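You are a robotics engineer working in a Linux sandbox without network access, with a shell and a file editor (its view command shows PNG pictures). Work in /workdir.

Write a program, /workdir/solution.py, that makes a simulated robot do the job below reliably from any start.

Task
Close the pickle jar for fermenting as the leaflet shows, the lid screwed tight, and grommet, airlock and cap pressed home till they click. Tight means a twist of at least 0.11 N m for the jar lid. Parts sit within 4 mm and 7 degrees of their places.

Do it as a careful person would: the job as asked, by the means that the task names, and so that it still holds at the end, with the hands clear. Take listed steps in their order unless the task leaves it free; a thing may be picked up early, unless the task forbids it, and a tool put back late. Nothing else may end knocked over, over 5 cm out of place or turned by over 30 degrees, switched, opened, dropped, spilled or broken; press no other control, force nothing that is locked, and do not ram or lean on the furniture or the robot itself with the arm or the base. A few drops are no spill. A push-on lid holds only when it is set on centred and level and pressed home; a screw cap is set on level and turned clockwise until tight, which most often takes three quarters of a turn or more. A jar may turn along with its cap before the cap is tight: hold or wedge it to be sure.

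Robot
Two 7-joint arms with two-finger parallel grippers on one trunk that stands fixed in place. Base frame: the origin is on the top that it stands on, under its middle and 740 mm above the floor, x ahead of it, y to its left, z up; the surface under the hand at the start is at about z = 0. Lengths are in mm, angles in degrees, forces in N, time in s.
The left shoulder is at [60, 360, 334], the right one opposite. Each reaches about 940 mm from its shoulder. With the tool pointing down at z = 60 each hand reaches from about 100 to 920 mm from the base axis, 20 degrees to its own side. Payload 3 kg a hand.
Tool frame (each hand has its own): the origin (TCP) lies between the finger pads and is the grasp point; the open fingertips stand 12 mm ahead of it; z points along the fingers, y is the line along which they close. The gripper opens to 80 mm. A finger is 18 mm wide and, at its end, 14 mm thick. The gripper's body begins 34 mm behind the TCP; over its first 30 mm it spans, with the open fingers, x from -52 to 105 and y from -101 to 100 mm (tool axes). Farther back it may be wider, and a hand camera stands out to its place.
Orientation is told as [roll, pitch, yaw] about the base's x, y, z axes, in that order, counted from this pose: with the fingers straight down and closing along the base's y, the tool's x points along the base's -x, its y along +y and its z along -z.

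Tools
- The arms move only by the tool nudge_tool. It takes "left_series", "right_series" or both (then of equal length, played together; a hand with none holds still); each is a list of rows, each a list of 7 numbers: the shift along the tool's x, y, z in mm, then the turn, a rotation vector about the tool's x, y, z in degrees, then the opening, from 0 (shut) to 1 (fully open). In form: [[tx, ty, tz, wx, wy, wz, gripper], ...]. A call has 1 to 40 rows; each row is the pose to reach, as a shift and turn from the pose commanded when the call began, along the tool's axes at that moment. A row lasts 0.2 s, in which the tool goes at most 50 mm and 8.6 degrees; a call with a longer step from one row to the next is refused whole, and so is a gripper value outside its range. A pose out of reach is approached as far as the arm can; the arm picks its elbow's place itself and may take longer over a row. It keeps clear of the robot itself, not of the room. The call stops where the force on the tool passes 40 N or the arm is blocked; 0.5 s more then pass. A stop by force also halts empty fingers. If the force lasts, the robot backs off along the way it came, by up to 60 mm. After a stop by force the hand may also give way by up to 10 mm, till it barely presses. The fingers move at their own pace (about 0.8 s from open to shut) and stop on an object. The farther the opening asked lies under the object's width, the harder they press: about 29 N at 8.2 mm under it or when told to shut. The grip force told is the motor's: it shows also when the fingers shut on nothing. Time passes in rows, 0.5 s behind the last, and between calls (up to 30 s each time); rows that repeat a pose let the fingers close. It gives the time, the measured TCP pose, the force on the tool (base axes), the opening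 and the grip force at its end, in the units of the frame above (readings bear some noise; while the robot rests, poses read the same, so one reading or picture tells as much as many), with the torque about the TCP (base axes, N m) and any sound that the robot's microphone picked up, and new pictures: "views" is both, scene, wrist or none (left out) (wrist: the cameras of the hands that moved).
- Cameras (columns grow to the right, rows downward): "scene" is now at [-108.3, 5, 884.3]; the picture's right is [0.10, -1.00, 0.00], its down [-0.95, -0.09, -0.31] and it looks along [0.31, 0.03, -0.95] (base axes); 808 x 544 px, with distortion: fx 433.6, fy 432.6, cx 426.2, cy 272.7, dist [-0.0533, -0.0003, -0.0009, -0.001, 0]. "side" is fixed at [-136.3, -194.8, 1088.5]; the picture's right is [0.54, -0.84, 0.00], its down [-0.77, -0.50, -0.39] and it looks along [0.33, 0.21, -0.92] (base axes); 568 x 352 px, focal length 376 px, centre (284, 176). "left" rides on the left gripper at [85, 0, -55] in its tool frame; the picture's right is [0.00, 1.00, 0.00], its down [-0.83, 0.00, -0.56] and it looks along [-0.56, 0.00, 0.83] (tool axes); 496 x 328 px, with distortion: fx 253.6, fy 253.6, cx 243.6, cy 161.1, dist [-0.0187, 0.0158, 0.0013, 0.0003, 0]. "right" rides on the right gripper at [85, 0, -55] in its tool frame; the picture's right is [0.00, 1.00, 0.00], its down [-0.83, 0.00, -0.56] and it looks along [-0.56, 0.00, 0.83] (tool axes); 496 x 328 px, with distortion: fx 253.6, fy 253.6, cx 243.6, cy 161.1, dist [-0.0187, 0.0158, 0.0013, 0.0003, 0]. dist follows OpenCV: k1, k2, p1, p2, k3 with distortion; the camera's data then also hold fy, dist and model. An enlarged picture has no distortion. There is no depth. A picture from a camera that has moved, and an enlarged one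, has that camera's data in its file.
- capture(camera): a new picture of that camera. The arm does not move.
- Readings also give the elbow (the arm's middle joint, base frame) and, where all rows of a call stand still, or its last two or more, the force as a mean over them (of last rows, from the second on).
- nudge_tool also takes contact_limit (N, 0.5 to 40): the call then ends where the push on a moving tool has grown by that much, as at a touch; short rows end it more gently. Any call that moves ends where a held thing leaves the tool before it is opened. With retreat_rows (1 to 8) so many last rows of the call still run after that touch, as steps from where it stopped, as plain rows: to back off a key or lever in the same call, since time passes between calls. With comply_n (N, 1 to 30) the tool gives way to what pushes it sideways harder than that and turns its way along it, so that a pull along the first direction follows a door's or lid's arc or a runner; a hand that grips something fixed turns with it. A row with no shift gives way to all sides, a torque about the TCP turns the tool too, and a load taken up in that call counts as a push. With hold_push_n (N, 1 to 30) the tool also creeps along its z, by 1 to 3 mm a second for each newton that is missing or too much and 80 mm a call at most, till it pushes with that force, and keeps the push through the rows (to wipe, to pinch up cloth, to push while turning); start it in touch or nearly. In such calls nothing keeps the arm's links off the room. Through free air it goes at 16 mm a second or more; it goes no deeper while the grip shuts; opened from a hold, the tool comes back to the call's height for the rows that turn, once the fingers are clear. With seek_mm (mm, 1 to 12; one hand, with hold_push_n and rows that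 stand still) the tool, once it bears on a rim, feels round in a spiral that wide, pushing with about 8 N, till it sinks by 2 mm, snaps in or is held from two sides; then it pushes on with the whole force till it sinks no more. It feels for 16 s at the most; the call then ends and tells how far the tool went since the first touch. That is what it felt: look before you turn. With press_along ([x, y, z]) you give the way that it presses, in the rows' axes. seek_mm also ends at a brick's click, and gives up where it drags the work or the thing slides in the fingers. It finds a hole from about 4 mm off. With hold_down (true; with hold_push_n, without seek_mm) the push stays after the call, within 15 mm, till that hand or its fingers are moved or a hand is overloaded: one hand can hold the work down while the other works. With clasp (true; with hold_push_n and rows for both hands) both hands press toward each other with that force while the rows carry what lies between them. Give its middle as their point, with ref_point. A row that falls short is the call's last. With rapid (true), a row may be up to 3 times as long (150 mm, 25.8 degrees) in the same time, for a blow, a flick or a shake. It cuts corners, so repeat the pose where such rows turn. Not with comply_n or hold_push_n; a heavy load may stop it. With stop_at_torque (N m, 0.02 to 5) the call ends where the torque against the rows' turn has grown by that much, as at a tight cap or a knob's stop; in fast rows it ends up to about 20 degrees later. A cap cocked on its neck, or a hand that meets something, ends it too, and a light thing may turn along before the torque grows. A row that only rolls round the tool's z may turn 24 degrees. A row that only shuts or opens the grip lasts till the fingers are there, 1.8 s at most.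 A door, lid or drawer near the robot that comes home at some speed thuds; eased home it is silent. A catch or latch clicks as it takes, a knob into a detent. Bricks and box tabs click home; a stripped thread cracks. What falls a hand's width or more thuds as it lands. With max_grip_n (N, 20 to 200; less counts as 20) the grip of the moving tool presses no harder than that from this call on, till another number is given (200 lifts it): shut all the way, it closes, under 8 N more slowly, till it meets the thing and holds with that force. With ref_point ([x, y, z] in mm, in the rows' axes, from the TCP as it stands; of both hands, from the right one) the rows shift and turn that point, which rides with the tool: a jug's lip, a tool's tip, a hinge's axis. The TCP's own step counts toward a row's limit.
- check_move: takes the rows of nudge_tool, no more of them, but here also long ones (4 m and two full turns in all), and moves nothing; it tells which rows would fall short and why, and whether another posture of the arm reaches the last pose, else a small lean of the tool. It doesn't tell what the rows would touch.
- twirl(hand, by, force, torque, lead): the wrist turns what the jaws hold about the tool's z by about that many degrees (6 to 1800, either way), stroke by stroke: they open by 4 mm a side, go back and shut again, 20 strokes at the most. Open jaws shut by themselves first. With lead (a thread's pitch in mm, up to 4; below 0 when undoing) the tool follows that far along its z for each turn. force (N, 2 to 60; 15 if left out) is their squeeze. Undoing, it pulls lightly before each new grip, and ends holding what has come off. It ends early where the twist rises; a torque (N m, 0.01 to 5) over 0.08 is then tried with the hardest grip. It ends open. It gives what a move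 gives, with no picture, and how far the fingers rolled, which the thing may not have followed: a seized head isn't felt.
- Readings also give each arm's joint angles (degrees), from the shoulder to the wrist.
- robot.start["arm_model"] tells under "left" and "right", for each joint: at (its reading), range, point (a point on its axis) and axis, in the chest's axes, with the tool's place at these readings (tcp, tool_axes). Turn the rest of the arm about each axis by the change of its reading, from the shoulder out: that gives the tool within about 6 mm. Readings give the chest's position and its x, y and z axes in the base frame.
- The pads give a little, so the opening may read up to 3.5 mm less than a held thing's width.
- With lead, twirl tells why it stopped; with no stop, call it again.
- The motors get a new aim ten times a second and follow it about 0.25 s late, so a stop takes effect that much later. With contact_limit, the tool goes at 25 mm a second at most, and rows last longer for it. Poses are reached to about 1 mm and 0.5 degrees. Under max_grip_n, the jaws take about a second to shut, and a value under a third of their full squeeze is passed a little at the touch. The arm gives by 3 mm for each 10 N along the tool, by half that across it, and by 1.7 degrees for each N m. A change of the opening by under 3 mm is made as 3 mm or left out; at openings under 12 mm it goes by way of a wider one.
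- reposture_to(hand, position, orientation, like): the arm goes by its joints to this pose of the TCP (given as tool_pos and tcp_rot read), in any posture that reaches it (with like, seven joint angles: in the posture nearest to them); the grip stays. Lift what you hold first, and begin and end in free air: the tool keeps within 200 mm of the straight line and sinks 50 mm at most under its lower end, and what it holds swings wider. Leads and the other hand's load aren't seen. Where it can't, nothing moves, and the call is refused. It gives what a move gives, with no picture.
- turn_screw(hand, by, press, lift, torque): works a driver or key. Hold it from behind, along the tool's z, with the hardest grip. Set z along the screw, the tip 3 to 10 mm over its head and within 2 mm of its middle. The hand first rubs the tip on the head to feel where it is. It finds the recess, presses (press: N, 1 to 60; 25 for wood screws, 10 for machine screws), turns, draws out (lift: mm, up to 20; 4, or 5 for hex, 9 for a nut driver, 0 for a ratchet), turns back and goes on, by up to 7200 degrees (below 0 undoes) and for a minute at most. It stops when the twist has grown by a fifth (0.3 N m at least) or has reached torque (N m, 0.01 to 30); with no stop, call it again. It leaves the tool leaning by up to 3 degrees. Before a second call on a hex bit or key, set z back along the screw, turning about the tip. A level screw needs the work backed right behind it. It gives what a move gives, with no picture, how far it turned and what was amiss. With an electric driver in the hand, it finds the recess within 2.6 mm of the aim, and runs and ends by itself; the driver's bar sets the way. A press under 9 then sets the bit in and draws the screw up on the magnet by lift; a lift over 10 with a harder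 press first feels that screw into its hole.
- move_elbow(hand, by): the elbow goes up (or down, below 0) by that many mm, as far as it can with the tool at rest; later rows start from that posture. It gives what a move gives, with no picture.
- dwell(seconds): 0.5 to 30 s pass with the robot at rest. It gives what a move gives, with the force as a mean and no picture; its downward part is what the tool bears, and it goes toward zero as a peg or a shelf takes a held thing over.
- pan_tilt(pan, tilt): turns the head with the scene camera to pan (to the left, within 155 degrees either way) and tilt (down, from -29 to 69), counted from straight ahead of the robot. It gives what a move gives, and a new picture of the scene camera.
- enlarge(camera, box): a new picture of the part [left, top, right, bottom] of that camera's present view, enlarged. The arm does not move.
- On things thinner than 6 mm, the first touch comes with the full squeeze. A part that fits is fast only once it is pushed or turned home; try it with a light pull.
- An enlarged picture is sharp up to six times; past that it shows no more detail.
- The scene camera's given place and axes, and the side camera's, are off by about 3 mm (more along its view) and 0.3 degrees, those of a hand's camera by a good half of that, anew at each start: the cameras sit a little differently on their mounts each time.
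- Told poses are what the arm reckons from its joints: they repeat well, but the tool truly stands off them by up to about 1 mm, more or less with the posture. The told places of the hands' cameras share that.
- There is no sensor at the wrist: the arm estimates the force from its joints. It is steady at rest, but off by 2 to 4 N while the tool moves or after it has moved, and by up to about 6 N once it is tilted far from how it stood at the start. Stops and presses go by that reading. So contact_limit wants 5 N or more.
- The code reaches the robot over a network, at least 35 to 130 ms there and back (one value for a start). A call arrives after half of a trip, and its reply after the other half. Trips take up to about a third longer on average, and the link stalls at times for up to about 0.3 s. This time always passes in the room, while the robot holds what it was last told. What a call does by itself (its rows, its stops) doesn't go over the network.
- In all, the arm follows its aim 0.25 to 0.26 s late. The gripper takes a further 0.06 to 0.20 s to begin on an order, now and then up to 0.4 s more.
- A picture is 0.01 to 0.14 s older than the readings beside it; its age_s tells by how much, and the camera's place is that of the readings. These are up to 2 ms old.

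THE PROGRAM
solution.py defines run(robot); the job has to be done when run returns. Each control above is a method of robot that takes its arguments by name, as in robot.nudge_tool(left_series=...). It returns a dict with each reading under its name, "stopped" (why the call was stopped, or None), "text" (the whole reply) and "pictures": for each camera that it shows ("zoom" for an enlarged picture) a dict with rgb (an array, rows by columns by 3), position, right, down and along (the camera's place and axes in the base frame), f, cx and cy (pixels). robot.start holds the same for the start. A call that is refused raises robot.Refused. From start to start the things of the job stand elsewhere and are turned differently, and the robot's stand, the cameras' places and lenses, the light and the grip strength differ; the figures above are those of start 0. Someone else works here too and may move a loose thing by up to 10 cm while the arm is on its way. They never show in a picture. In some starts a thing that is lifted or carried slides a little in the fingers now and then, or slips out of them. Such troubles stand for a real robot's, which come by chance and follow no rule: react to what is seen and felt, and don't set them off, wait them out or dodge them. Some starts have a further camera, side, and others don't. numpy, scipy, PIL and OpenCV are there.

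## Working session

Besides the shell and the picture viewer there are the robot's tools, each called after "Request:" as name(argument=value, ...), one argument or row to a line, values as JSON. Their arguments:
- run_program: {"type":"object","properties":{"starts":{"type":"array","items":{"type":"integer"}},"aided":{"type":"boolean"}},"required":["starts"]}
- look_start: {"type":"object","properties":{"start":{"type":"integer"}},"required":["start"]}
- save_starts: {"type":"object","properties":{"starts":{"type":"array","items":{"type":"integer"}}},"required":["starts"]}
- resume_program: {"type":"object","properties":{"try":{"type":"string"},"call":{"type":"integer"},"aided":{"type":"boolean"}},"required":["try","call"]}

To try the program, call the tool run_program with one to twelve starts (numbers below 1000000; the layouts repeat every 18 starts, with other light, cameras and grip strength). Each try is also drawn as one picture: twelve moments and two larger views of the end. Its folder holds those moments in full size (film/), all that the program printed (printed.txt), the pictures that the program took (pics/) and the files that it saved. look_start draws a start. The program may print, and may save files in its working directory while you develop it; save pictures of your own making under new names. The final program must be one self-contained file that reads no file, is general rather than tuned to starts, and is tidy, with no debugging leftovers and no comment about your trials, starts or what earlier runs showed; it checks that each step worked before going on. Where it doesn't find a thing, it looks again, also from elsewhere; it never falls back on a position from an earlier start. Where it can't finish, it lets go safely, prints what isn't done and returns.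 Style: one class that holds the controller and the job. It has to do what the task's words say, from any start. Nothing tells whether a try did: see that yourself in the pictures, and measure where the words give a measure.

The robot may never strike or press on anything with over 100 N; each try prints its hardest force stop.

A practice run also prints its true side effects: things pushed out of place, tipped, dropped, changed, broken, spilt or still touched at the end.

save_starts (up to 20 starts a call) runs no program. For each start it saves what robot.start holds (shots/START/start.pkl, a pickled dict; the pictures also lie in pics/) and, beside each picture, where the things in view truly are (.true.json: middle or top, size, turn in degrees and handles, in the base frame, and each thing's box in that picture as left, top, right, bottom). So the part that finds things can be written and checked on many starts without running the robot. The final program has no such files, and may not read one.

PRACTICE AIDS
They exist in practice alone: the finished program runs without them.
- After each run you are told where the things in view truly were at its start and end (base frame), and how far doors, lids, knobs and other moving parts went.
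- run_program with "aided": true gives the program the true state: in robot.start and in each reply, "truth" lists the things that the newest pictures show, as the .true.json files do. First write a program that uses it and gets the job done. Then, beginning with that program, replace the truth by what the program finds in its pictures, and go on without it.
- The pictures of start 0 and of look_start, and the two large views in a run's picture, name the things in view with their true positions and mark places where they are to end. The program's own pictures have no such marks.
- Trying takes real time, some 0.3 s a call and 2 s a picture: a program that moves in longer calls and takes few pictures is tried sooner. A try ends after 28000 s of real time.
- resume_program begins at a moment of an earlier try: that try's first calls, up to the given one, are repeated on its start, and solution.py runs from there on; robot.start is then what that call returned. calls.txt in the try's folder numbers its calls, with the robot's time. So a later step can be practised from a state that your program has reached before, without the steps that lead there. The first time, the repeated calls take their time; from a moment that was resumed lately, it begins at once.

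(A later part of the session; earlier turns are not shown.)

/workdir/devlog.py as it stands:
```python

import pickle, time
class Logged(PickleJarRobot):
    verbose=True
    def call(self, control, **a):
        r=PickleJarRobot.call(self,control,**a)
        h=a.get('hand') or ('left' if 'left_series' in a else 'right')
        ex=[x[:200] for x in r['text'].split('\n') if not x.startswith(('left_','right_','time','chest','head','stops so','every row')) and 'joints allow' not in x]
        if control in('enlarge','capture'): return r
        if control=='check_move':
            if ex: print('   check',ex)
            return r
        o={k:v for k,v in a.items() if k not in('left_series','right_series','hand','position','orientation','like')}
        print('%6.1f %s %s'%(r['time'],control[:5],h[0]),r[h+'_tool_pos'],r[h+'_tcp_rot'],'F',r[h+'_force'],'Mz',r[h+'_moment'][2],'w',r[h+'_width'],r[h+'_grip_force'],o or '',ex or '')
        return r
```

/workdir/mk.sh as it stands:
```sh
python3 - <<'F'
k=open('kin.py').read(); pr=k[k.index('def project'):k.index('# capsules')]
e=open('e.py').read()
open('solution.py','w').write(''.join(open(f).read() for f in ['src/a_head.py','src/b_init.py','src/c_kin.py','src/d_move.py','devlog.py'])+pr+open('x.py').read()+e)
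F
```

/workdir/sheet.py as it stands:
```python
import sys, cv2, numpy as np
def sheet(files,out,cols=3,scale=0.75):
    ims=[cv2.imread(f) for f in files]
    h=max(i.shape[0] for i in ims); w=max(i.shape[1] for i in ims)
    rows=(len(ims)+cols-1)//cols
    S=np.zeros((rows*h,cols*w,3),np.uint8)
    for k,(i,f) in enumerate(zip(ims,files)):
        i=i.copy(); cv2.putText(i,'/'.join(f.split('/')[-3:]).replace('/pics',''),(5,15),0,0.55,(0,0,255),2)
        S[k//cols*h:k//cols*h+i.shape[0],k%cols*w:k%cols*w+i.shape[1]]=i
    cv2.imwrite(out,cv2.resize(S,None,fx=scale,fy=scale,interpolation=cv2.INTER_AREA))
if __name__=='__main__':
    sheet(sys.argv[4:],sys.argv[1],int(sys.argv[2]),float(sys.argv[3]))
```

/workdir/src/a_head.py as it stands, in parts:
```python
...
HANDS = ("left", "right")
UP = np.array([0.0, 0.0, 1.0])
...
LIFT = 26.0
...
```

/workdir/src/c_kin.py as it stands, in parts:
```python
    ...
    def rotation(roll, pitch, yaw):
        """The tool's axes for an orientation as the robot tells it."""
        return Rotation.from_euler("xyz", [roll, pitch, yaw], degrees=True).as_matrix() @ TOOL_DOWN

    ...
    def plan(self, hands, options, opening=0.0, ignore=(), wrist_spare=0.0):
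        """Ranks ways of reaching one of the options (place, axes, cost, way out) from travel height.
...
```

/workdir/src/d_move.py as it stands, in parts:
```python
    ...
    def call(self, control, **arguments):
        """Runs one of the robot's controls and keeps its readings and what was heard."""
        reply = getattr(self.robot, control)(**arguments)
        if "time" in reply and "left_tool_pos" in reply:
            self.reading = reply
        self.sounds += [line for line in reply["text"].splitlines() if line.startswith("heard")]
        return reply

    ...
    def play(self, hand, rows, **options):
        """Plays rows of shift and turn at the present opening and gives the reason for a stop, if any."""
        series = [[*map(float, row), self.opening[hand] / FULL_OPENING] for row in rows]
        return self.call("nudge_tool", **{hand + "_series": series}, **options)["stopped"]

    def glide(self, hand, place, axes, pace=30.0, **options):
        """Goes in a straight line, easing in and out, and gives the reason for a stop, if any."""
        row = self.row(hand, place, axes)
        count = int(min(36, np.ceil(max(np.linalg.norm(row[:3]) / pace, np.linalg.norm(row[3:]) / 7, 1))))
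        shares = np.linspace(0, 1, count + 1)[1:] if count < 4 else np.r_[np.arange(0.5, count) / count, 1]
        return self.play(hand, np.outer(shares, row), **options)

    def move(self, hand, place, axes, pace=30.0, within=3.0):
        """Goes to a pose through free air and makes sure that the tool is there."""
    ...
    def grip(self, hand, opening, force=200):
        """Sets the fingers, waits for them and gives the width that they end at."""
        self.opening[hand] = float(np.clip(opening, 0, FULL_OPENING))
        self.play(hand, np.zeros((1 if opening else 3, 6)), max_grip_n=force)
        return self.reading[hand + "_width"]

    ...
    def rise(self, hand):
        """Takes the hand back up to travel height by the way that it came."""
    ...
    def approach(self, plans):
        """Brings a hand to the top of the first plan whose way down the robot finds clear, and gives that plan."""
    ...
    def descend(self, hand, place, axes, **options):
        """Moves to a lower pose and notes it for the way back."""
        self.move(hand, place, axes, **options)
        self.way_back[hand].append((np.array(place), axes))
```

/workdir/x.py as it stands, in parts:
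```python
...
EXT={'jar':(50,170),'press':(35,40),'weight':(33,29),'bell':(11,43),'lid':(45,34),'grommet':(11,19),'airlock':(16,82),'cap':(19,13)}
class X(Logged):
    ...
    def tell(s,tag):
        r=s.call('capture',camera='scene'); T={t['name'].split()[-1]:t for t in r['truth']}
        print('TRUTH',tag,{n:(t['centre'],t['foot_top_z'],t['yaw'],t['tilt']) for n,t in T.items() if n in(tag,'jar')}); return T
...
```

View /workdir/start0/pics/000_scene.png

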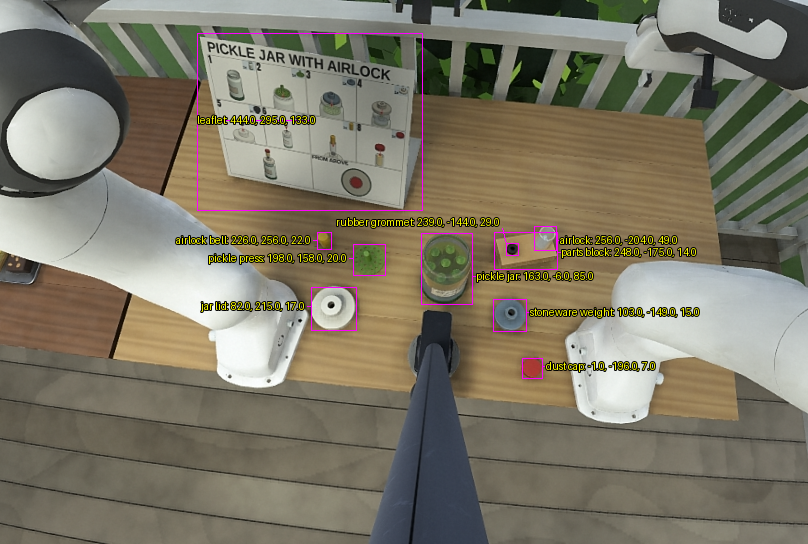

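```bash
cd /workdir && ls shots/0 shots/0/pics runs runs/008_start17 && python3 - <<'E'
import pickle,json
s=pickle.load(open('shots/0/start.pkl','rb'))
print(s.keys()); 
for k,p in s['pictures'].items(): print(k,{a:b for a,b in p.items() if a!='rgb'})
print(json.load(open('shots/0/pics/000_scene.true.json')))
E
python3 sheet.py v/a.png 3 0.66 shots/{0,1,2,3,4,5,6,7,8}/pics/000_scene.png
```

```text
runs:
002_start0
003_start5
004_start0
005_start8
006_start0
007_start0
008_start17
009_start17

runs/008_start17:
airlock_after.pkl
airlock_held.pkl
airlock_table.pkl
airlock_target.pkl
airlock_touch.pkl
bell_after.pkl
bell_held.pkl
bell_table.pkl
bell_target.pkl
bell_touch.pkl
calls.txt
cap_held.pkl
cap_table.pkl
cap_target.pkl
cap_touch.pkl
film
film.png
grommet_after.pkl
grommet_held.pkl
grommet_table.pkl
grommet_target.pkl
grommet_touch.pkl
lid_after.pkl
lid_held.pkl
lid_table.pkl
lid_target.pkl
lid_touch.pkl
pics
press_after.pkl
press_held.pkl
press_table.pkl
press_target.pkl
press_touch.pkl
printed.txt
solution.py
weight_after.pkl
weight_held.pkl
weight_table.pkl
weight_target.pkl
weight_touch.pkl

shots/0:
pics
start.pkl

shots/0/pics:
000_left.json
000_left.png
000_left.true.json
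000_right.json
000_right.png
000_right.true.json
000_scene.json
000_scene.png
000_scene.true.json
000_side.json
000_side.png
000_side.true.json
dict_keys(['stopped', 'text', 'time', 'left_tool_pos', 'left_tcp_rot', 'left_force', 'left_moment', 'left_width', 'left_grip_force', 'left_joint angles', 'left_elbow', 'right_tool_pos', 'right_tcp_rot', 'right_force', 'right_moment', 'right_width', 'right_grip_force', 'right_joint angles', 'right_elbow', 'chest position', 'chest axes', 'head pan, tilt', 'pictures', 'arm_model'])
scene {'position': array([-108.3,    5. ,  884.3]), 'right': array([ 0.0957, -0.9954,  0.    ]), 'down': array([-0.9454, -0.0909, -0.3129]), 'along': array([ 0.3114,  0.03  , -0.9498]), 'f': 433.6, 'cx': 426.2, 'cy': 272.7, 'fy': 432.6, 'dist': array([-0.0533, -0.0003, -0.0009, -0.001 ,  0.    ]), 'model': 'radial', 'age_s': 0.034}
right {'position': array([ 359.1, -354.4,  378.1]), 'right': array([-3.0e-04,  1.0e+00, -1.5e-03]), 'down': array([0.8273, 0.001 , 0.5617]), 'along': array([ 0.5617, -0.0011, -0.8273]), 'f': 253.6, 'cx': 243.6, 'cy': 161.1, 'fy': 253.6, 'dist': array([-0.0187,  0.0158,  0.0013,  0.0003,  0.    ]), 'model': 'radial', 'age_s': 0.036}
left {'position': array([395.9,  58.6, 448.1]), 'right': array([0.0025, 1.    , 0.0015]), 'down': array([ 0.8269, -0.0029,  0.5623]), 'along': array([ 5.623e-01, -2.000e-04, -8.269e-01]), 'f': 253.6, 'cx': 243.6, 'cy': 161.1, 'fy': 253.6, 'dist': array([-0.0187,  0.0158,  0.0013,  0.0003,  0.    ]), 'model': 'radial', 'age_s': 0.051}
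side {'position': array([-136.3, -194.8, 1088.5]), 'right': array([ 0.541, -0.841,  0.   ]), 'down': array([-0.7749, -0.4985, -0.3885]), 'along': array([ 0.3267,  0.2102, -0.9214]), 'f': 376.4, 'cx': 284.0, 'cy': 176.0, 'age_s': 0.093}
{'time_s': 0.0, 'things': [{'name': 'pickle jar', 'centre': [163.0, -6.0, 85.0], 'size': [99.0, 98.0, 170.0], 'yaw': -72.0, 'tilt': 0, 'foot_top_z': [0.0, 170.0], 'box': [421, 233, 472, 304]}, {'name': 'pickle press', 'centre': [198.0, 158.0, 20.0], 'size': [70.0, 70.0, 40.0], 'yaw': -67.0, 'tilt': 0, 'foot_top_z': [0.0, 40.0], 'box': [353, 244, 385, 275]}, {'name': 'stoneware weight', 'centre': [103.0, -149.0, 15.0], 'size': [66.0, 66.0, 29.0], 'yaw': -62.0, 'tilt': 0, 'foot_top_z': [0.0, 29.0], 'box': [493, 299, 526, 331]}, {'name': 'airlock bell', 'centre': [226.0, 256.0, 22.0], 'size': [22.0, 22.0, 43.0], 'yaw': -84.0, 'tilt': 0, 'foot_top_z': [0.0, 43.0], 'box': [317, 232, 331, 249]}, {'name': 'jar lid', 'centre': [82.0, 215.0, 17.0], 'size': [91.0, 89.0, 34.0], 'yaw': -102.0, 'tilt': 0, 'foot_top_z': [0.0, 34.0], 'box': [311, 287, 356, 330]}, {'name': 'rubber grommet', 'centre': [239.0, -144.0, 29.0], 'size': [23.0, 22.0, 19.0], 'yaw': -74.0, 'tilt': 0, 'foot_top_z': [19.0, 38.0], 'box': [506, 243, 518, 255]}, {'name': 'airlock', 'centre': [256.0, -204.0, 49.0], 'size': [32.0, 32.0, 82.0], 'yaw': -74.0, 'tilt': 0, 'foot_top_z': [8.0, 90.0], 'box': [534, 226, 556, 250]}, {'name': 'dust cap', 'centre': [-1.0, -196.0, 7.0], 'size': [38.0, 38.0, 13.0], 'yaw': -63.0, 'tilt': 0, 'foot_top_z': [0.0, 13.0], 'box': [522, 358, 542, 378]}, {'name': 'leaflet', 'centre': [444.0, 295.0, 133.0], 'size': [420.0, 193.0, 265.0], 'yaw': -97.0, 'tilt': 0, 'foot_top_z': [0.0, 265.0], 'box': [197, 33, 422, 210]}, {'name': 'parts block', 'centre': [248.0,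 -175.0, 14.0], 'size': [120.0, 60.0, 28.0], 'yaw': -74.0, 'tilt': 0, 'foot_top_z': [0.0, 28.0], 'box': [494, 232, 557, 269]}]}
```

View /workdir/v/a.png

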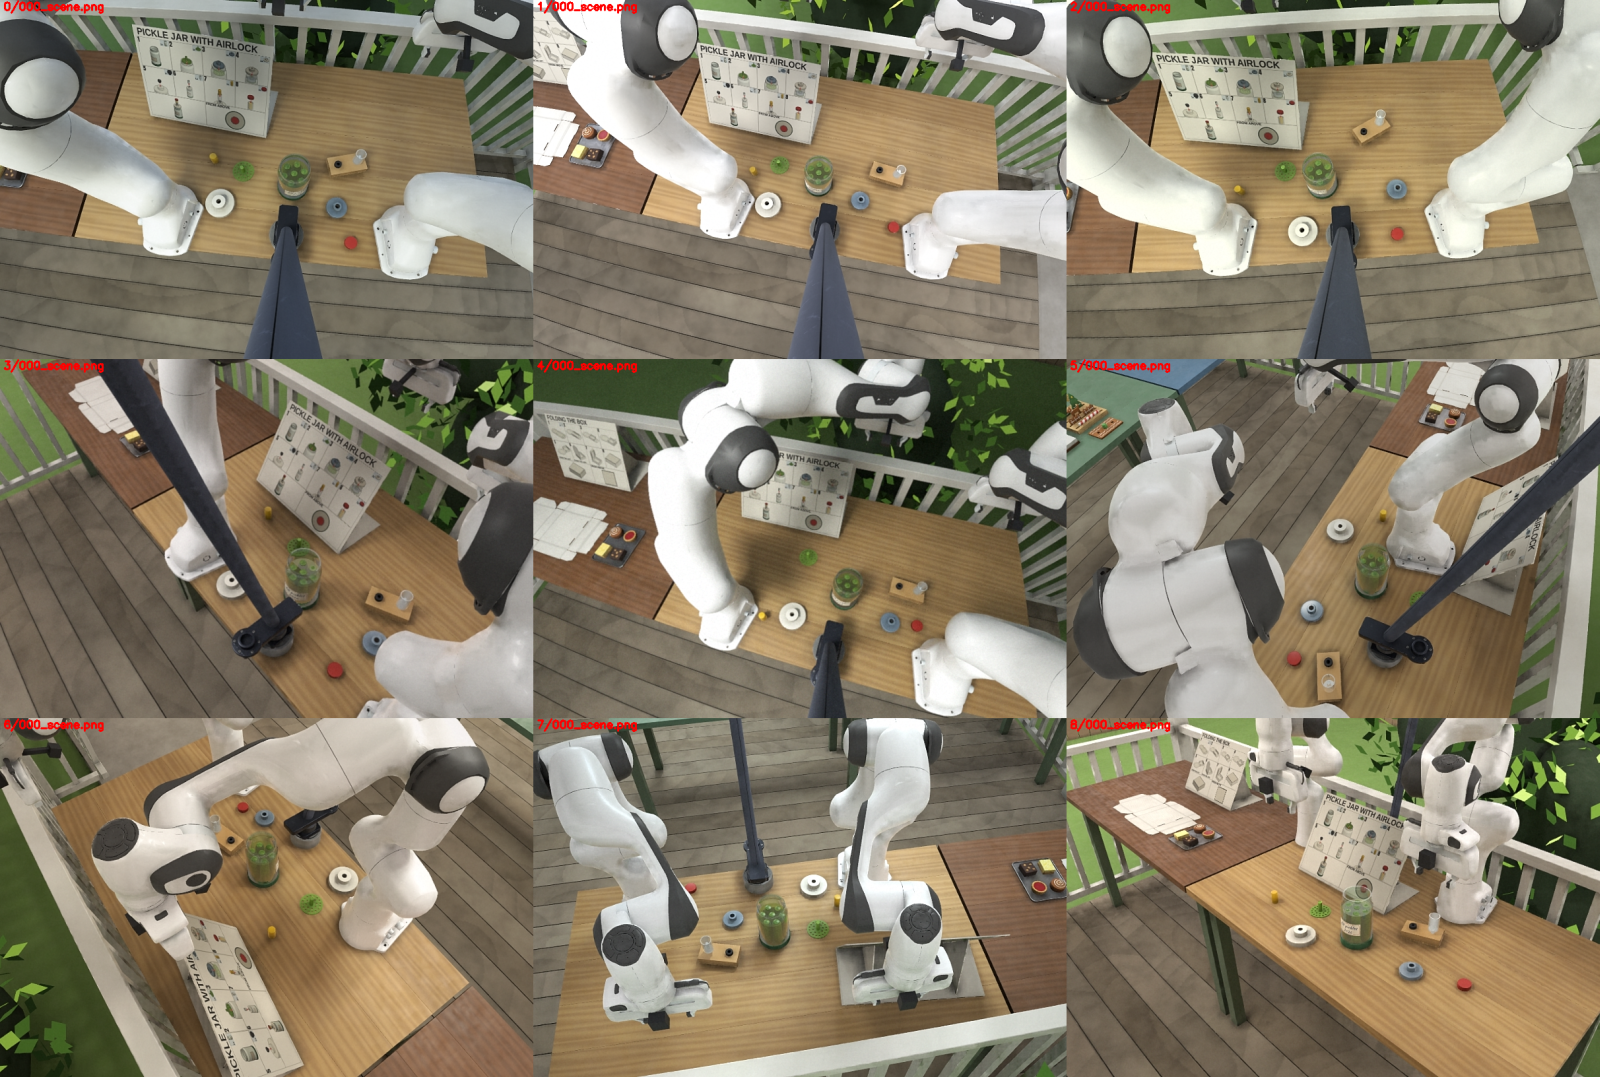

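```bash
cd /workdir && python3 - <<'E'
import pickle,json,glob
for i in range(18):
    T={}
    for f in glob.glob(f'shots/{i}/pics/*.true.json'):
        for t in json.load(open(f))['things']: T[t['name'].split()[-1]]=t
    s=pickle.load(open(f'shots/{i}/start.pkl','rb'))
    print(i,' '.join('%s(%d,%d)'%(n[:4],*T[n]['centre'][:2]) for n in ['jar','press','weight','lid','grommet','airlock','bell','cap','leaflet'] if n in T), T.get('leaflet',{}).get('yaw'), list(s['pictures'])[3:], s['pictures']['scene']['position'].round(), round(s['pictures']['scene']['f']), s['pictures']['scene']['rgb'].shape[:2],s['pictures']['left']['rgb'].shape[:2],s['pictures']['left']['f'], 'head pan, tilt' in s)
E
python3 sheet.py v/b.png 3 0.66 shots/{9,10,11,12,13,14,15,16,17}/pics/000_scene.png
```

```text
0 jar(163,-6) pres(198,158) weig(103,-149) lid(82,215) grom(239,-144) airl(256,-204) bell(226,256) cap(-1,-196) leaf(444,295) -97.0 ['side'] [-108.    5.  884.] 434 (544, 808) (328, 496) 253.6 True
1 jar(165,52) pres(211,209) weig(129,-106) lid(52,213) grom(249,-158) airl(241,-219) bell(162,293) cap(57,-234) leaf(421,316) -93.0 ['side'] [-109.   10.  884.] 382 (544, 808) (328, 496) 253.6 True
2 jar(173,55) pres(230,177) weig(138,-184) lid(24,122) grom(342,-94) airl(371,-149) bell(166,321) cap(-5,-168) leaf(432,312) -100.0 ['side'] [-108.   -4.  885.] 426 (544, 808) (328, 496) 253.6 True
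3 jar(140,48) pres(248,177) weig(185,-183) lid(13,197) grom(282,-107) airl(307,-164) bell(256,333) cap(58,-163) leaf(424,283) -92.0 ['side'] [-235. -295.  907.] 555 (544, 808) (328, 496) 253.6 False
4 jar(190,-10) pres(307,155) weig(140,-182) lid(75,144) grom(268,-192) airl(263,-254) bell(44,239) cap(152,-273) leaf(514,272) -90.0 ['side'] [-96.  18. 896.] 383 (544, 808) (328, 496) 253.6 True
5 jar(114,-169) pres(-45,-179) weig(235,-16) lid(286,-315) grom(121,104) airl(91,158) bell(176,-425) cap(213,127) None ['side'] [-49. 344. 986.] 550 (544, 808) (328, 496) 253.6 False
6 jar(196,41) pres(138,211) weig(68,-139) lid(8,204) grom(217,-109) airl(232,-169) bell(292,226) cap(101,-222) leaf(491,339) -99.0 ['side'] [ 539.  614. 1074.] 608 (544, 808) (328, 496) 253.6 False
7 jar(229,28) pres(224,167) weig(145,-97) lid(53,183) grom(282,-114) airl(265,-174) bell(138,247) cap(-10,-231) leaf(422,408) -96.0 ['side'] [1052.   22. 1264.] 719 (544, 808) (328, 496) 253.6 False
8 jar(404,225) pres(382,39) weig(401,432) lid(515,97) grom(264,328) airl(242,386) bell(452,-109) cap(342,568) None ['side'] [1216.  991.  920.] 719 (544, 808) (328, 496) 253.6 False
9 jar(195,5) pres(190,131) weig(53,-207) lid(65,193) grom(320,-77) airl(347,-133) bell(197,256) cap(182,-356) leaf(458,284) -76.0 ['side'] [665. 693. 764.] 617 (544, 808) (328, 496) 253.6 False
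10 jar(148,-10) pres(227,234) weig(86,-176) lid(57,216) grom(339,-97) airl(326,-158) bell(213,316) cap(223,-166) leaf(468,224) -105.0 ['side'] [ 751. -171.  998.] 719 (544, 808) (328, 496) 253.6 False
11 jar(139,13) pres(262,139) weig(192,-204) lid(98,205) grom(331,-78) airl(345,-139) bell(286,302) cap(115,-172) leaf(521,240) -92.0 ['side'] [462. 680. 799.] 553 (544, 808) (328, 496) 253.6 False
12 jar(178,8) pres(217,175) weig(39,-119) lid(74,191) grom(314,-41) airl(298,-101) bell(182,270) cap(148,-215) leaf(445,269) -100.0 ['side'] [-469. -387.  670.] 610 (544, 808) (328, 496) 253.6 False
13 jar(193,16) pres(282,162) weig(129,-160) lid(77,210) grom(274,-169) airl(243,-223) bell(254,242) cap(230,-331) leaf(487,284) -89.0 ['side'] [ 320. -666.  776.] 593 (544, 808) (328, 496) 253.6 False
14 jar(162,33) pres(163,199) weig(42,-109) lid(12,223) grom(204,-136) airl(214,-198) bell(237,248) cap(95,-209) leaf(399,167) -97.0 ['side'] [-103.   22.  891.] 421 (544, 808) (328, 496) 253.6 True
15 jar(150,-20) pres(189,96) weig(146,-186) lid(67,167) grom(268,-69) airl(260,-130) bell(186,188) cap(33,-178) leaf(421,373) -103.0 ['side'] [ 756. -283.  973.] 719 (544, 808) (328, 496) 253.6 False
16 jar(157,11) pres(193,223) weig(85,-154) lid(44,195) grom(189,-163) airl(182,-224) bell(250,321) cap(202,-308) None ['side'] [-108.   10.  885.] 379 (544, 808) (328, 496) 253.6 True
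17 jar(178,1) pres(310,201) weig(105,-114) lid(109,137) grom(343,-121) airl(336,-183) bell(259,284) cap(114,-189) leaf(504,241) -96.0 ['side'] [ 818. -292.  865.] 719 (544, 808) (328, 496) 253.6 False
```

```bash
cd /workdir && python3 - <<'E'
import pickle,cv2,numpy as np
rows=[]
for n in ['press','weight','lid','grommet']:
    r=[]
    for k in ['table','held','target','after']:
        try:
            p=pickle.load(open(f'runs/008_start17/{n}_{k}.pkl','rb'))[0]; im=cv2.resize(p['rgb'][...,::-1],(450,300))
        except Exception as e: im=np.zeros((300,450,3),np.uint8)
        im=im.copy(); cv2.putText(im,n+' '+k,(3,14),0,.5,(0,0,255),1); r.append(im)
    rows.append(np.hstack(r))
cv2.imwrite('v/a.png',np.vstack(rows))
rows=[]
for n in ['airlock','bell','cap']:
    r=[]
    for k in ['table','held','target','after']:
        try:
            p=pickle.load(open(f'runs/008_start17/{n}_{k}.pkl','rb'))[0]; im=cv2.resize(p['rgb'][...,::-1],(450,300))
        except Exception as e: im=np.zeros((300,450,3),np.uint8)
        im=im.copy(); cv2.putText(im,n+' '+k,(3,14),0,.5,(0,0,255),1); r.append(im)
    rows.append(np.hstack(r))
cv2.imwrite('v/b.png',np.vstack(rows))
E
```

```text
(no output)
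```

View /workdir/v/a.png

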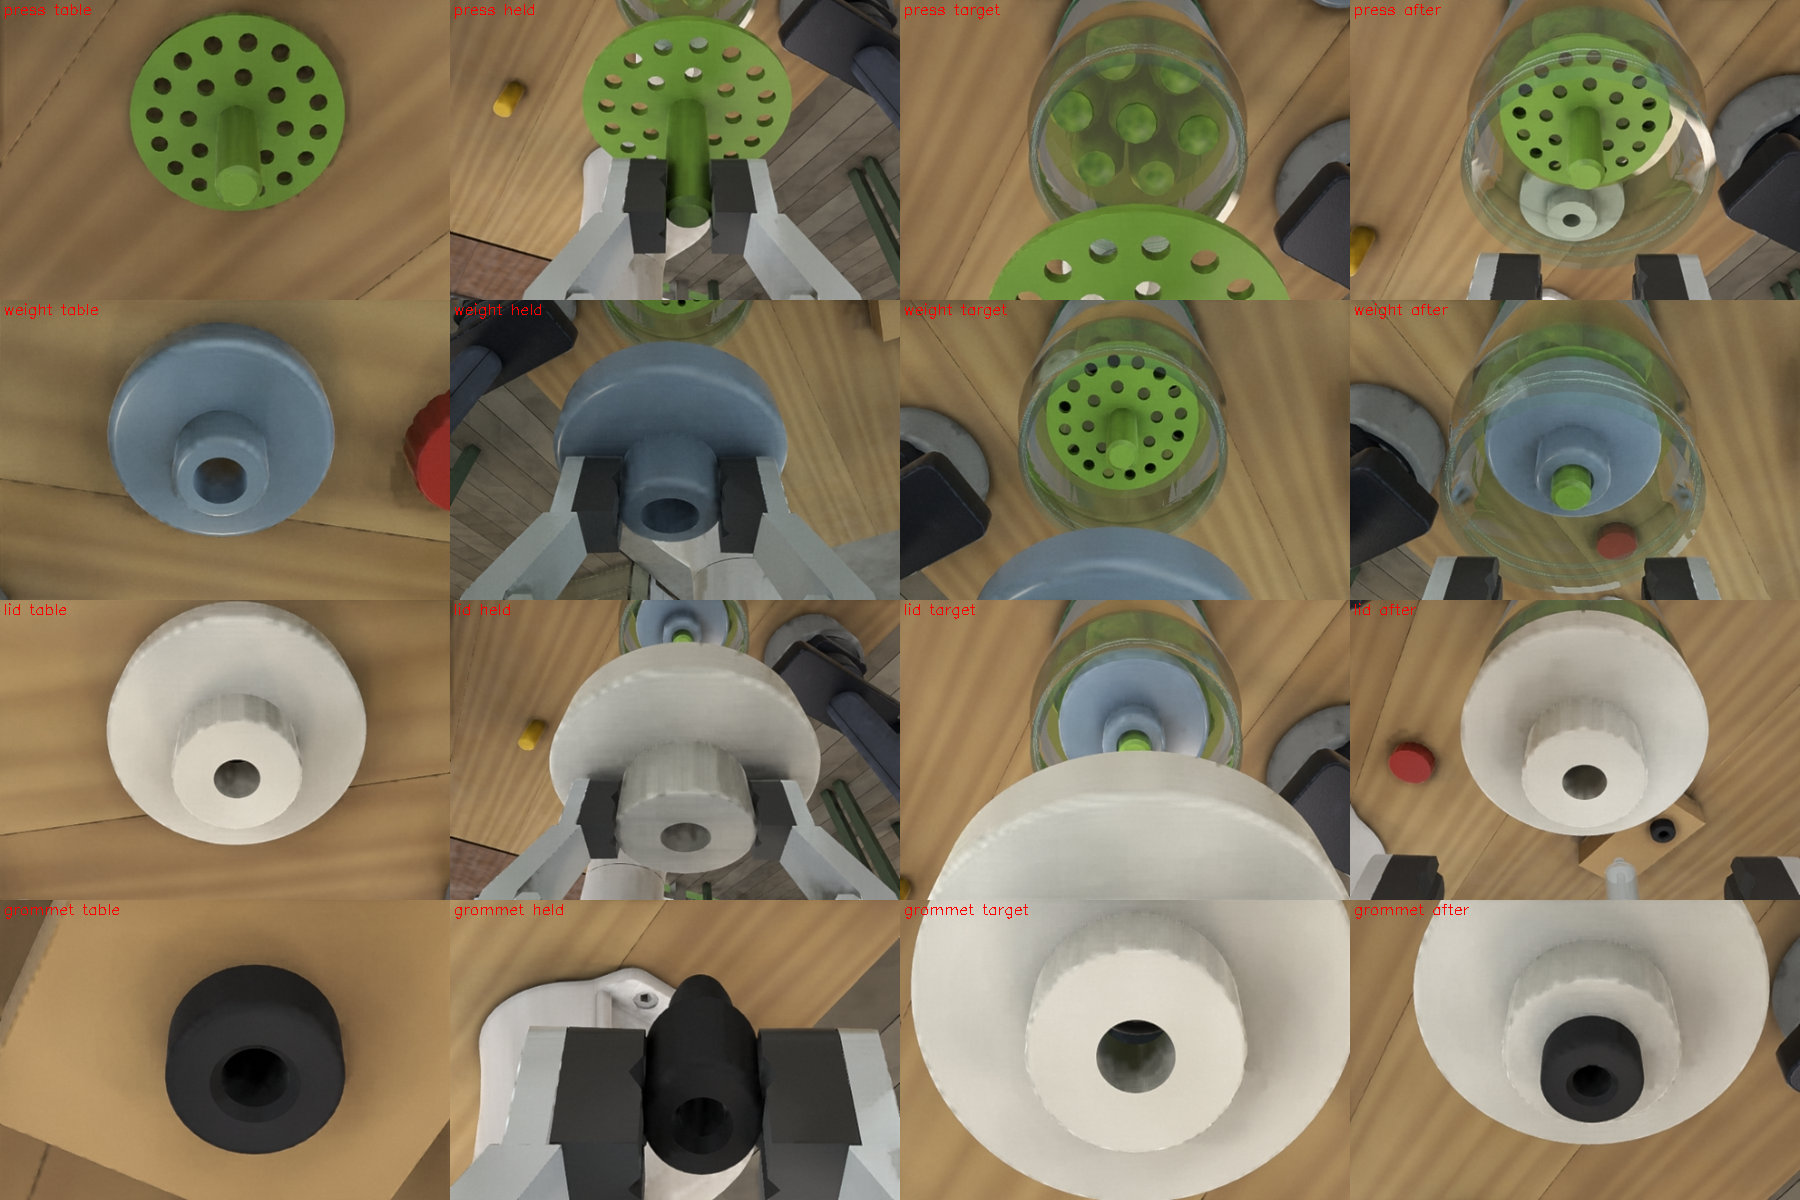

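View /workdir/v/b.png

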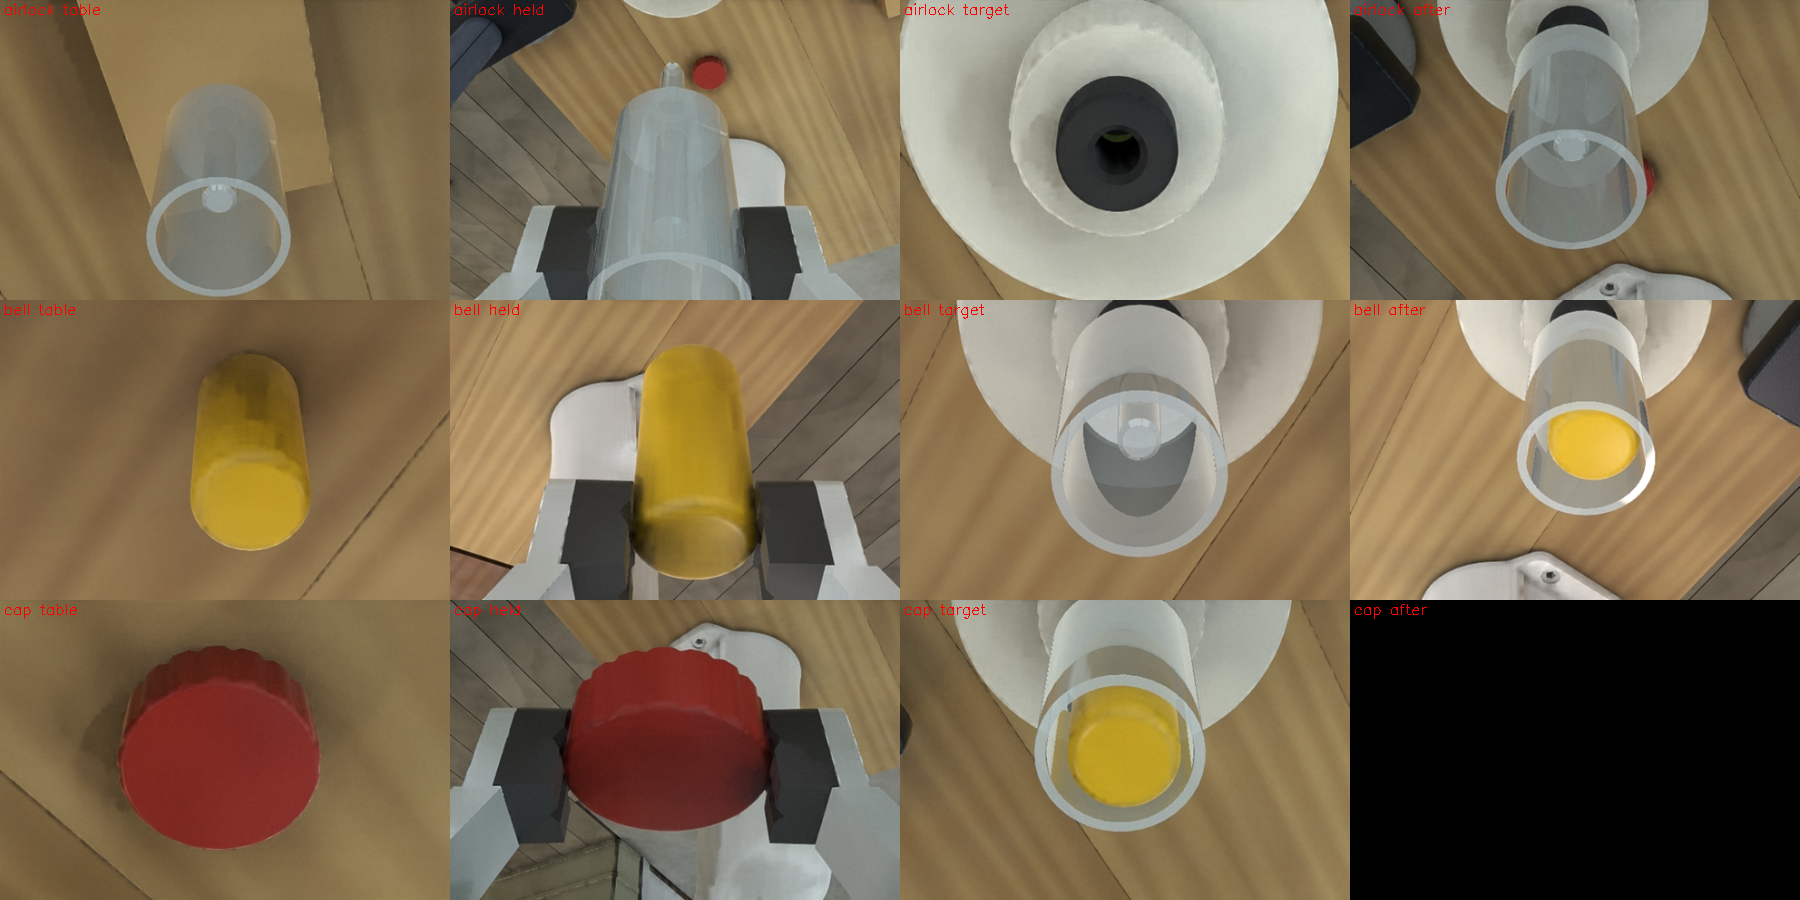

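```bash
cd /workdir && ls runs/004_start0/pics | head -30; python3 sheet.py v/a.png 2 1.6 runs/004_start0/pics/001_zoom.png runs/004_start0/pics/013_zoom.png shots/3/pics/000_left.png shots/7/pics/000_right.png; cat runs/004_start0/pics/001_zoom.json runs/004_start0/pics/013_zoom.json; cat runs/004_start0/calls.txt | head -20
```

```text
000_left.json
000_left.png
000_right.json
000_right.png
000_scene.json
000_scene.png
000_side.json
000_side.png
001_zoom.json
001_zoom.png
011_right.json
011_right.png
011_scene.json
011_scene.png
012_right.json
012_right.png
013_zoom.json
013_zoom.png
014_right.json
014_right.png
{"position": [359.1, -354.3, 378.1], "right": [0.0, 1.0, -0.0014], "down": [0.8275, 0.0008, 0.5615], "along": [0.5615, -0.0013, -0.8275], "f": 819.1, "cx": 616.6, "cy": -125.9, "age_s": 0.04}{"position": [289.9, -50.5, 423.4], "right": [-0.0017, 1.0, 0.0005], "down": [1.0, 0.0017, 0.0023], "along": [0.0023, 0.0005, -1.0], "f": 819.1, "cx": 227.3, "cy": -125.6, "age_s": 0.054}1 0.1 s enlarge
2 0.1 s check_move
3 0.2 s check_move
4 0.2 s check_move
5 0.3 s check_move
6 0.3 s check_move
7 3.1 s reposture_to
8 5.0 s nudge_tool
9 6.0 s nudge_tool
10 7.8 s nudge_tool
11 9.6 s nudge_tool
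12 9.6 s enlarge
13 11.0 s nudge_tool
14 11.0 s check_move
15 11.1 s check_move
16 11.1 s check_move
```

View /workdir/v/a.png

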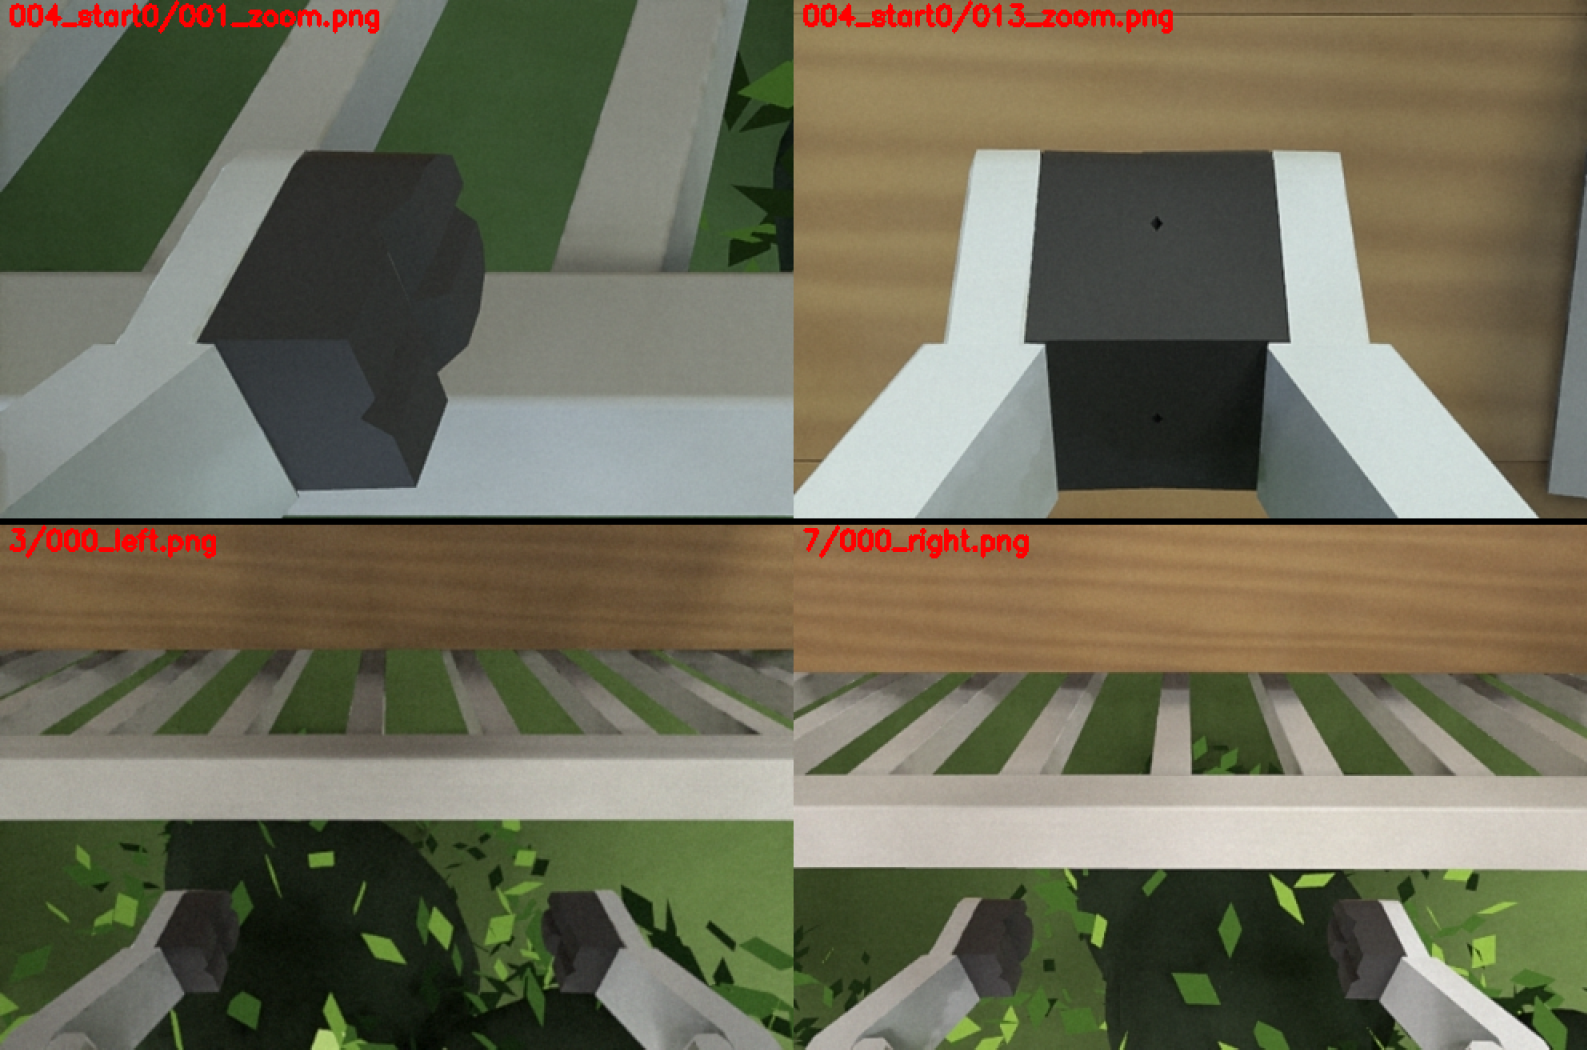

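```bash
cd /workdir && cat > e.py <<'E'
def run(robot):
    j=X(robot); T={t['name'].split()[-1]:t for t in robot.start['truth']}
    j.things={n:(np.array([*t['centre'][:2],t['foot_top_z'][0]]),UP) for n,t in T.items() if n in EXT}
    j.leaflet=(*T['leaflet']['centre'][:2],T['leaflet']['yaw']); J=j.things['jar'][0]
    n='lid'; p=np.array([*T[n]['centre'][:2],30])
    pl=j.approach(j.plan(HANDS,[(p,j.rotation(0,0,y),0,70*UP) for y in range(-180,180,10)],65,(n,))); h,R=pl['hand'],pl['axes']
    j.grip(h,65); j.descend(h,p+LIFT*UP,R,within=.3); j.move(h,p,R,pace=10); j.grip(h,0); j.move(h,p+LIFT*UP,R,pace=8); del j.things[n]
    p=J+UP*203; pl=j.approach(j.plan([h],[(p,j.rotation(0,0,y),0,80*UP) for y in range(-180,180,15)],0,('jar',),70)); R=pl['axes']
    j.descend(h,p,R,within=.3)
    j.glide(h,p-UP*20,R,pace=2,contact_limit=6); j.tell(n)
    def roll(a,step,lead=0,**o):
        n=int(np.ceil(abs(a)/step)); return j.play(h,[[0,0,0,0,0,0]]*lead+[[0,0,0,0,0,a*(k+1)/n] for k in range(n)],**o)
    j.grip(h,54); roll(-60,20); 
    for s in range(7):
        j.grip(h,0); st=roll(120,6,4,hold_push_n=15,stop_at_torque=.3); j.tell('lid')
        if st: break
        j.grip(h,54); roll(-120,24)
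    j.call('dwell',seconds=1)
    for t in (.2,.3,.4):
        j.grip(h,54); roll(-20,24); j.call('dwell',seconds=.5); j.grip(h,0); j.play(h,np.zeros((8,6)),hold_push_n=25); roll(16,1,hold_push_n=25,stop_at_torque=t); j.tell('lid')
    j.grip(h,60); j.rise(h)
E
sh mk.sh
```

```text
(no output)
```

Request:
run_program(
  starts=[17],
  aided=true,
)

```text
start 17: the program crashed; ended at 149 s after 83 calls; force stops 0; side effects: none; picture: runs/010_start17/film.png
truly, at the start (base frame, mm): pickle jar middle [178.0, 1.0, 85.0], turned -101.0 degrees; pickle press middle [310.0, 201.0, 20.0], turned -56.0 degrees; stoneware weight middle [105.0, -114.0, 15.0], turned -80.0 degrees; airlock bell middle [259.0, 284.0, 22.0], turned -96.0 degrees; jar lid middle [109.0, 137.0, 17.0], turned -70.0 degrees; rubber grommet middle [343.0, -121.0, 29.0], turned -96.0 degrees; airlock middle [336.0, -183.0, 49.0], turned -96.0 degrees; dust cap middle [114.0, -189.0, 7.0], turned -88.0 degrees; leaflet middle [504.0, 241.0, 133.0], turned -96.0 degrees; parts block middle [339.0, -153.0, 14.0], turned -96.0 degrees
truly, at the end (base frame, mm): pickle jar middle [177.0, 5.0, 85.0], turned -107.0 degrees; pickle press middle [310.0, 201.0, 20.0], turned -56.0 degrees; stoneware weight middle [105.0, -114.0, 15.0], turned -80.0 degrees; airlock bell middle [259.0, 284.0, 22.0], turned -96.0 degrees; jar lid middle [177.0, 5.0, 179.0], turned 139.0 degrees; rubber grommet middle [343.0, -121.0, 29.0], turned -96.0 degrees; airlock middle [336.0, -183.0, 49.0], turned -96.0 degrees; dust cap middle [114.0, -189.0, 7.0], turned -88.0 degrees; parts block middle [339.0, -153.0, 14.0], turned -96.0 degrees; leaflet middle [504.0, 241.0, 133.0],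 turned -96.0 degrees
176.2] F [0.8, -1.1, 0.1] Mz 0.03 w 53.9 0.0 {'max_grip_n': 200} 
 122.9 nudge r [178.1, 2.4, 191.5] [-0.1, 0.3, -155.8] F [0.4, 0.7, -0.7] Mz 0.02 w 53.9 0.1  
 124.0 dwell r [178.3, 2.4, 191.5] [-0.1, 0.2, -156.2] F [0.3, 0.6, -0.8] Mz 0.03 w 53.9 0.2 {'seconds': 0.5} 
 125.3 nudge r [178.2, 2.4, 191.6] [-0.1, 0.3, -156.2] F [0.3, 0.7, -0.8] Mz 0.02 w 41.2 39.0 {'max_grip_n': 200} 
 127.5 nudge r [178.6, 2.7, 191.5] [-0.1, 0.4, -156.2] F [-3.0, -7.4, 23.8] Mz 0.12 w 41.2 39.3 {'hold_push_n': 25} 
 132.0 nudge r [177.6, 5.0, 191.3] [-0.1, 0.6, -171.6] F [-7.3, -2.1, 24.8] Mz 0.16 w 41.2 39.0 {'hold_push_n': 25, 'stop_at_torque': 0.3} 
TRUTH lid {'jar': ([176.0, 5.0, 85.0], [0.0, 170.0], -106.0, 0), 'lid': ([177.0, 5.0, 180.0], [163.0, 197.0], -149.0, 0)}
 133.6 nudge r [177.5, 4.7, 191.4] [0.0, 0.5, -171.7] F [-0.2, 0.0, -0.6] Mz -0.06 w 54.3 0.1 {'max_grip_n': 200} 
 134.3 nudge r [177.8, 4.9, 191.2] [-0.1, 0.4, -152.2] F [-6.1, -0.6, 22.4] Mz -0.11 w 54.3 0.1  
 135.4 dwell r [177.8, 4.9, 191.2] [-0.1, 0.4, -152.1] F [-5.3, -0.6, 22.6] Mz 0.06 w 54.3 0.3 {'seconds': 0.5} 
 136.9 nudge r [177.9, 5.3, 191.3] [-0.2, 0.5, -151.8] F [-2.3, 2.1, 23.9] Mz 0.05 w 41.2 39.2 {'max_grip_n': 200} 
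 139.1 nudge r [177.9, 5.3, 191.4] [-0.3, 0.6, -151.8] F [-1.5, 4.7, 21.3] Mz 0.08 w 41.2 39.3 {'hold_push_n': 25} 
 144.0 nudge r [178.1, 5.5, 191.3] [-0.2, 0.5, -167.9] F [-3.2, 1.9, 24.5] Mz -0.13 w 41.2 39.0 {'hold_push_n': 25, 'stop_at_torque': 0.4} 
TRUTH lid {'jar': ([177.0, 5.0, 85.0], [0.0, 170.0], -107.0, 0), 'lid': ([177.0, 5.0, 180.0], [163.0, 197.0], -145.0, 0)}
 145.5 nudge r [178.2, 6.0, 191.4] [-0.1, 0.5, -168.0] F [-1.0, 0.7, -0.4] Mz -0.18 w 60.1 0.1 {'max_grip_n': 200} 
 148.8 nudge r [178.1, -3.0, 191.8] [0.0, 0.0, 104.8] F [-0.5, 0.7, -1.2] Mz 0.25 w 60.1 0.0  
Traceback (most recent call last):
  File "solution.py", line 412, in run
    j.grip(h,60); j.rise(h)
                  ~~~~~~^^^
  File "solution.py", line 315, in rise
    self.move(hand, place, axes, pace=40, within=8)
    ~~~~~~~~~^^^^^^^^^^^^^^^^^^^^^^^^^^^^^^^^^^^^^^
  File "solution.py", line 287, in move
    raise Trouble(f"the {hand} hand did not get where it should: {stopped or 'out of reach'}")
<run_path>.Trouble: the right hand did not get where it should: out of reach
```

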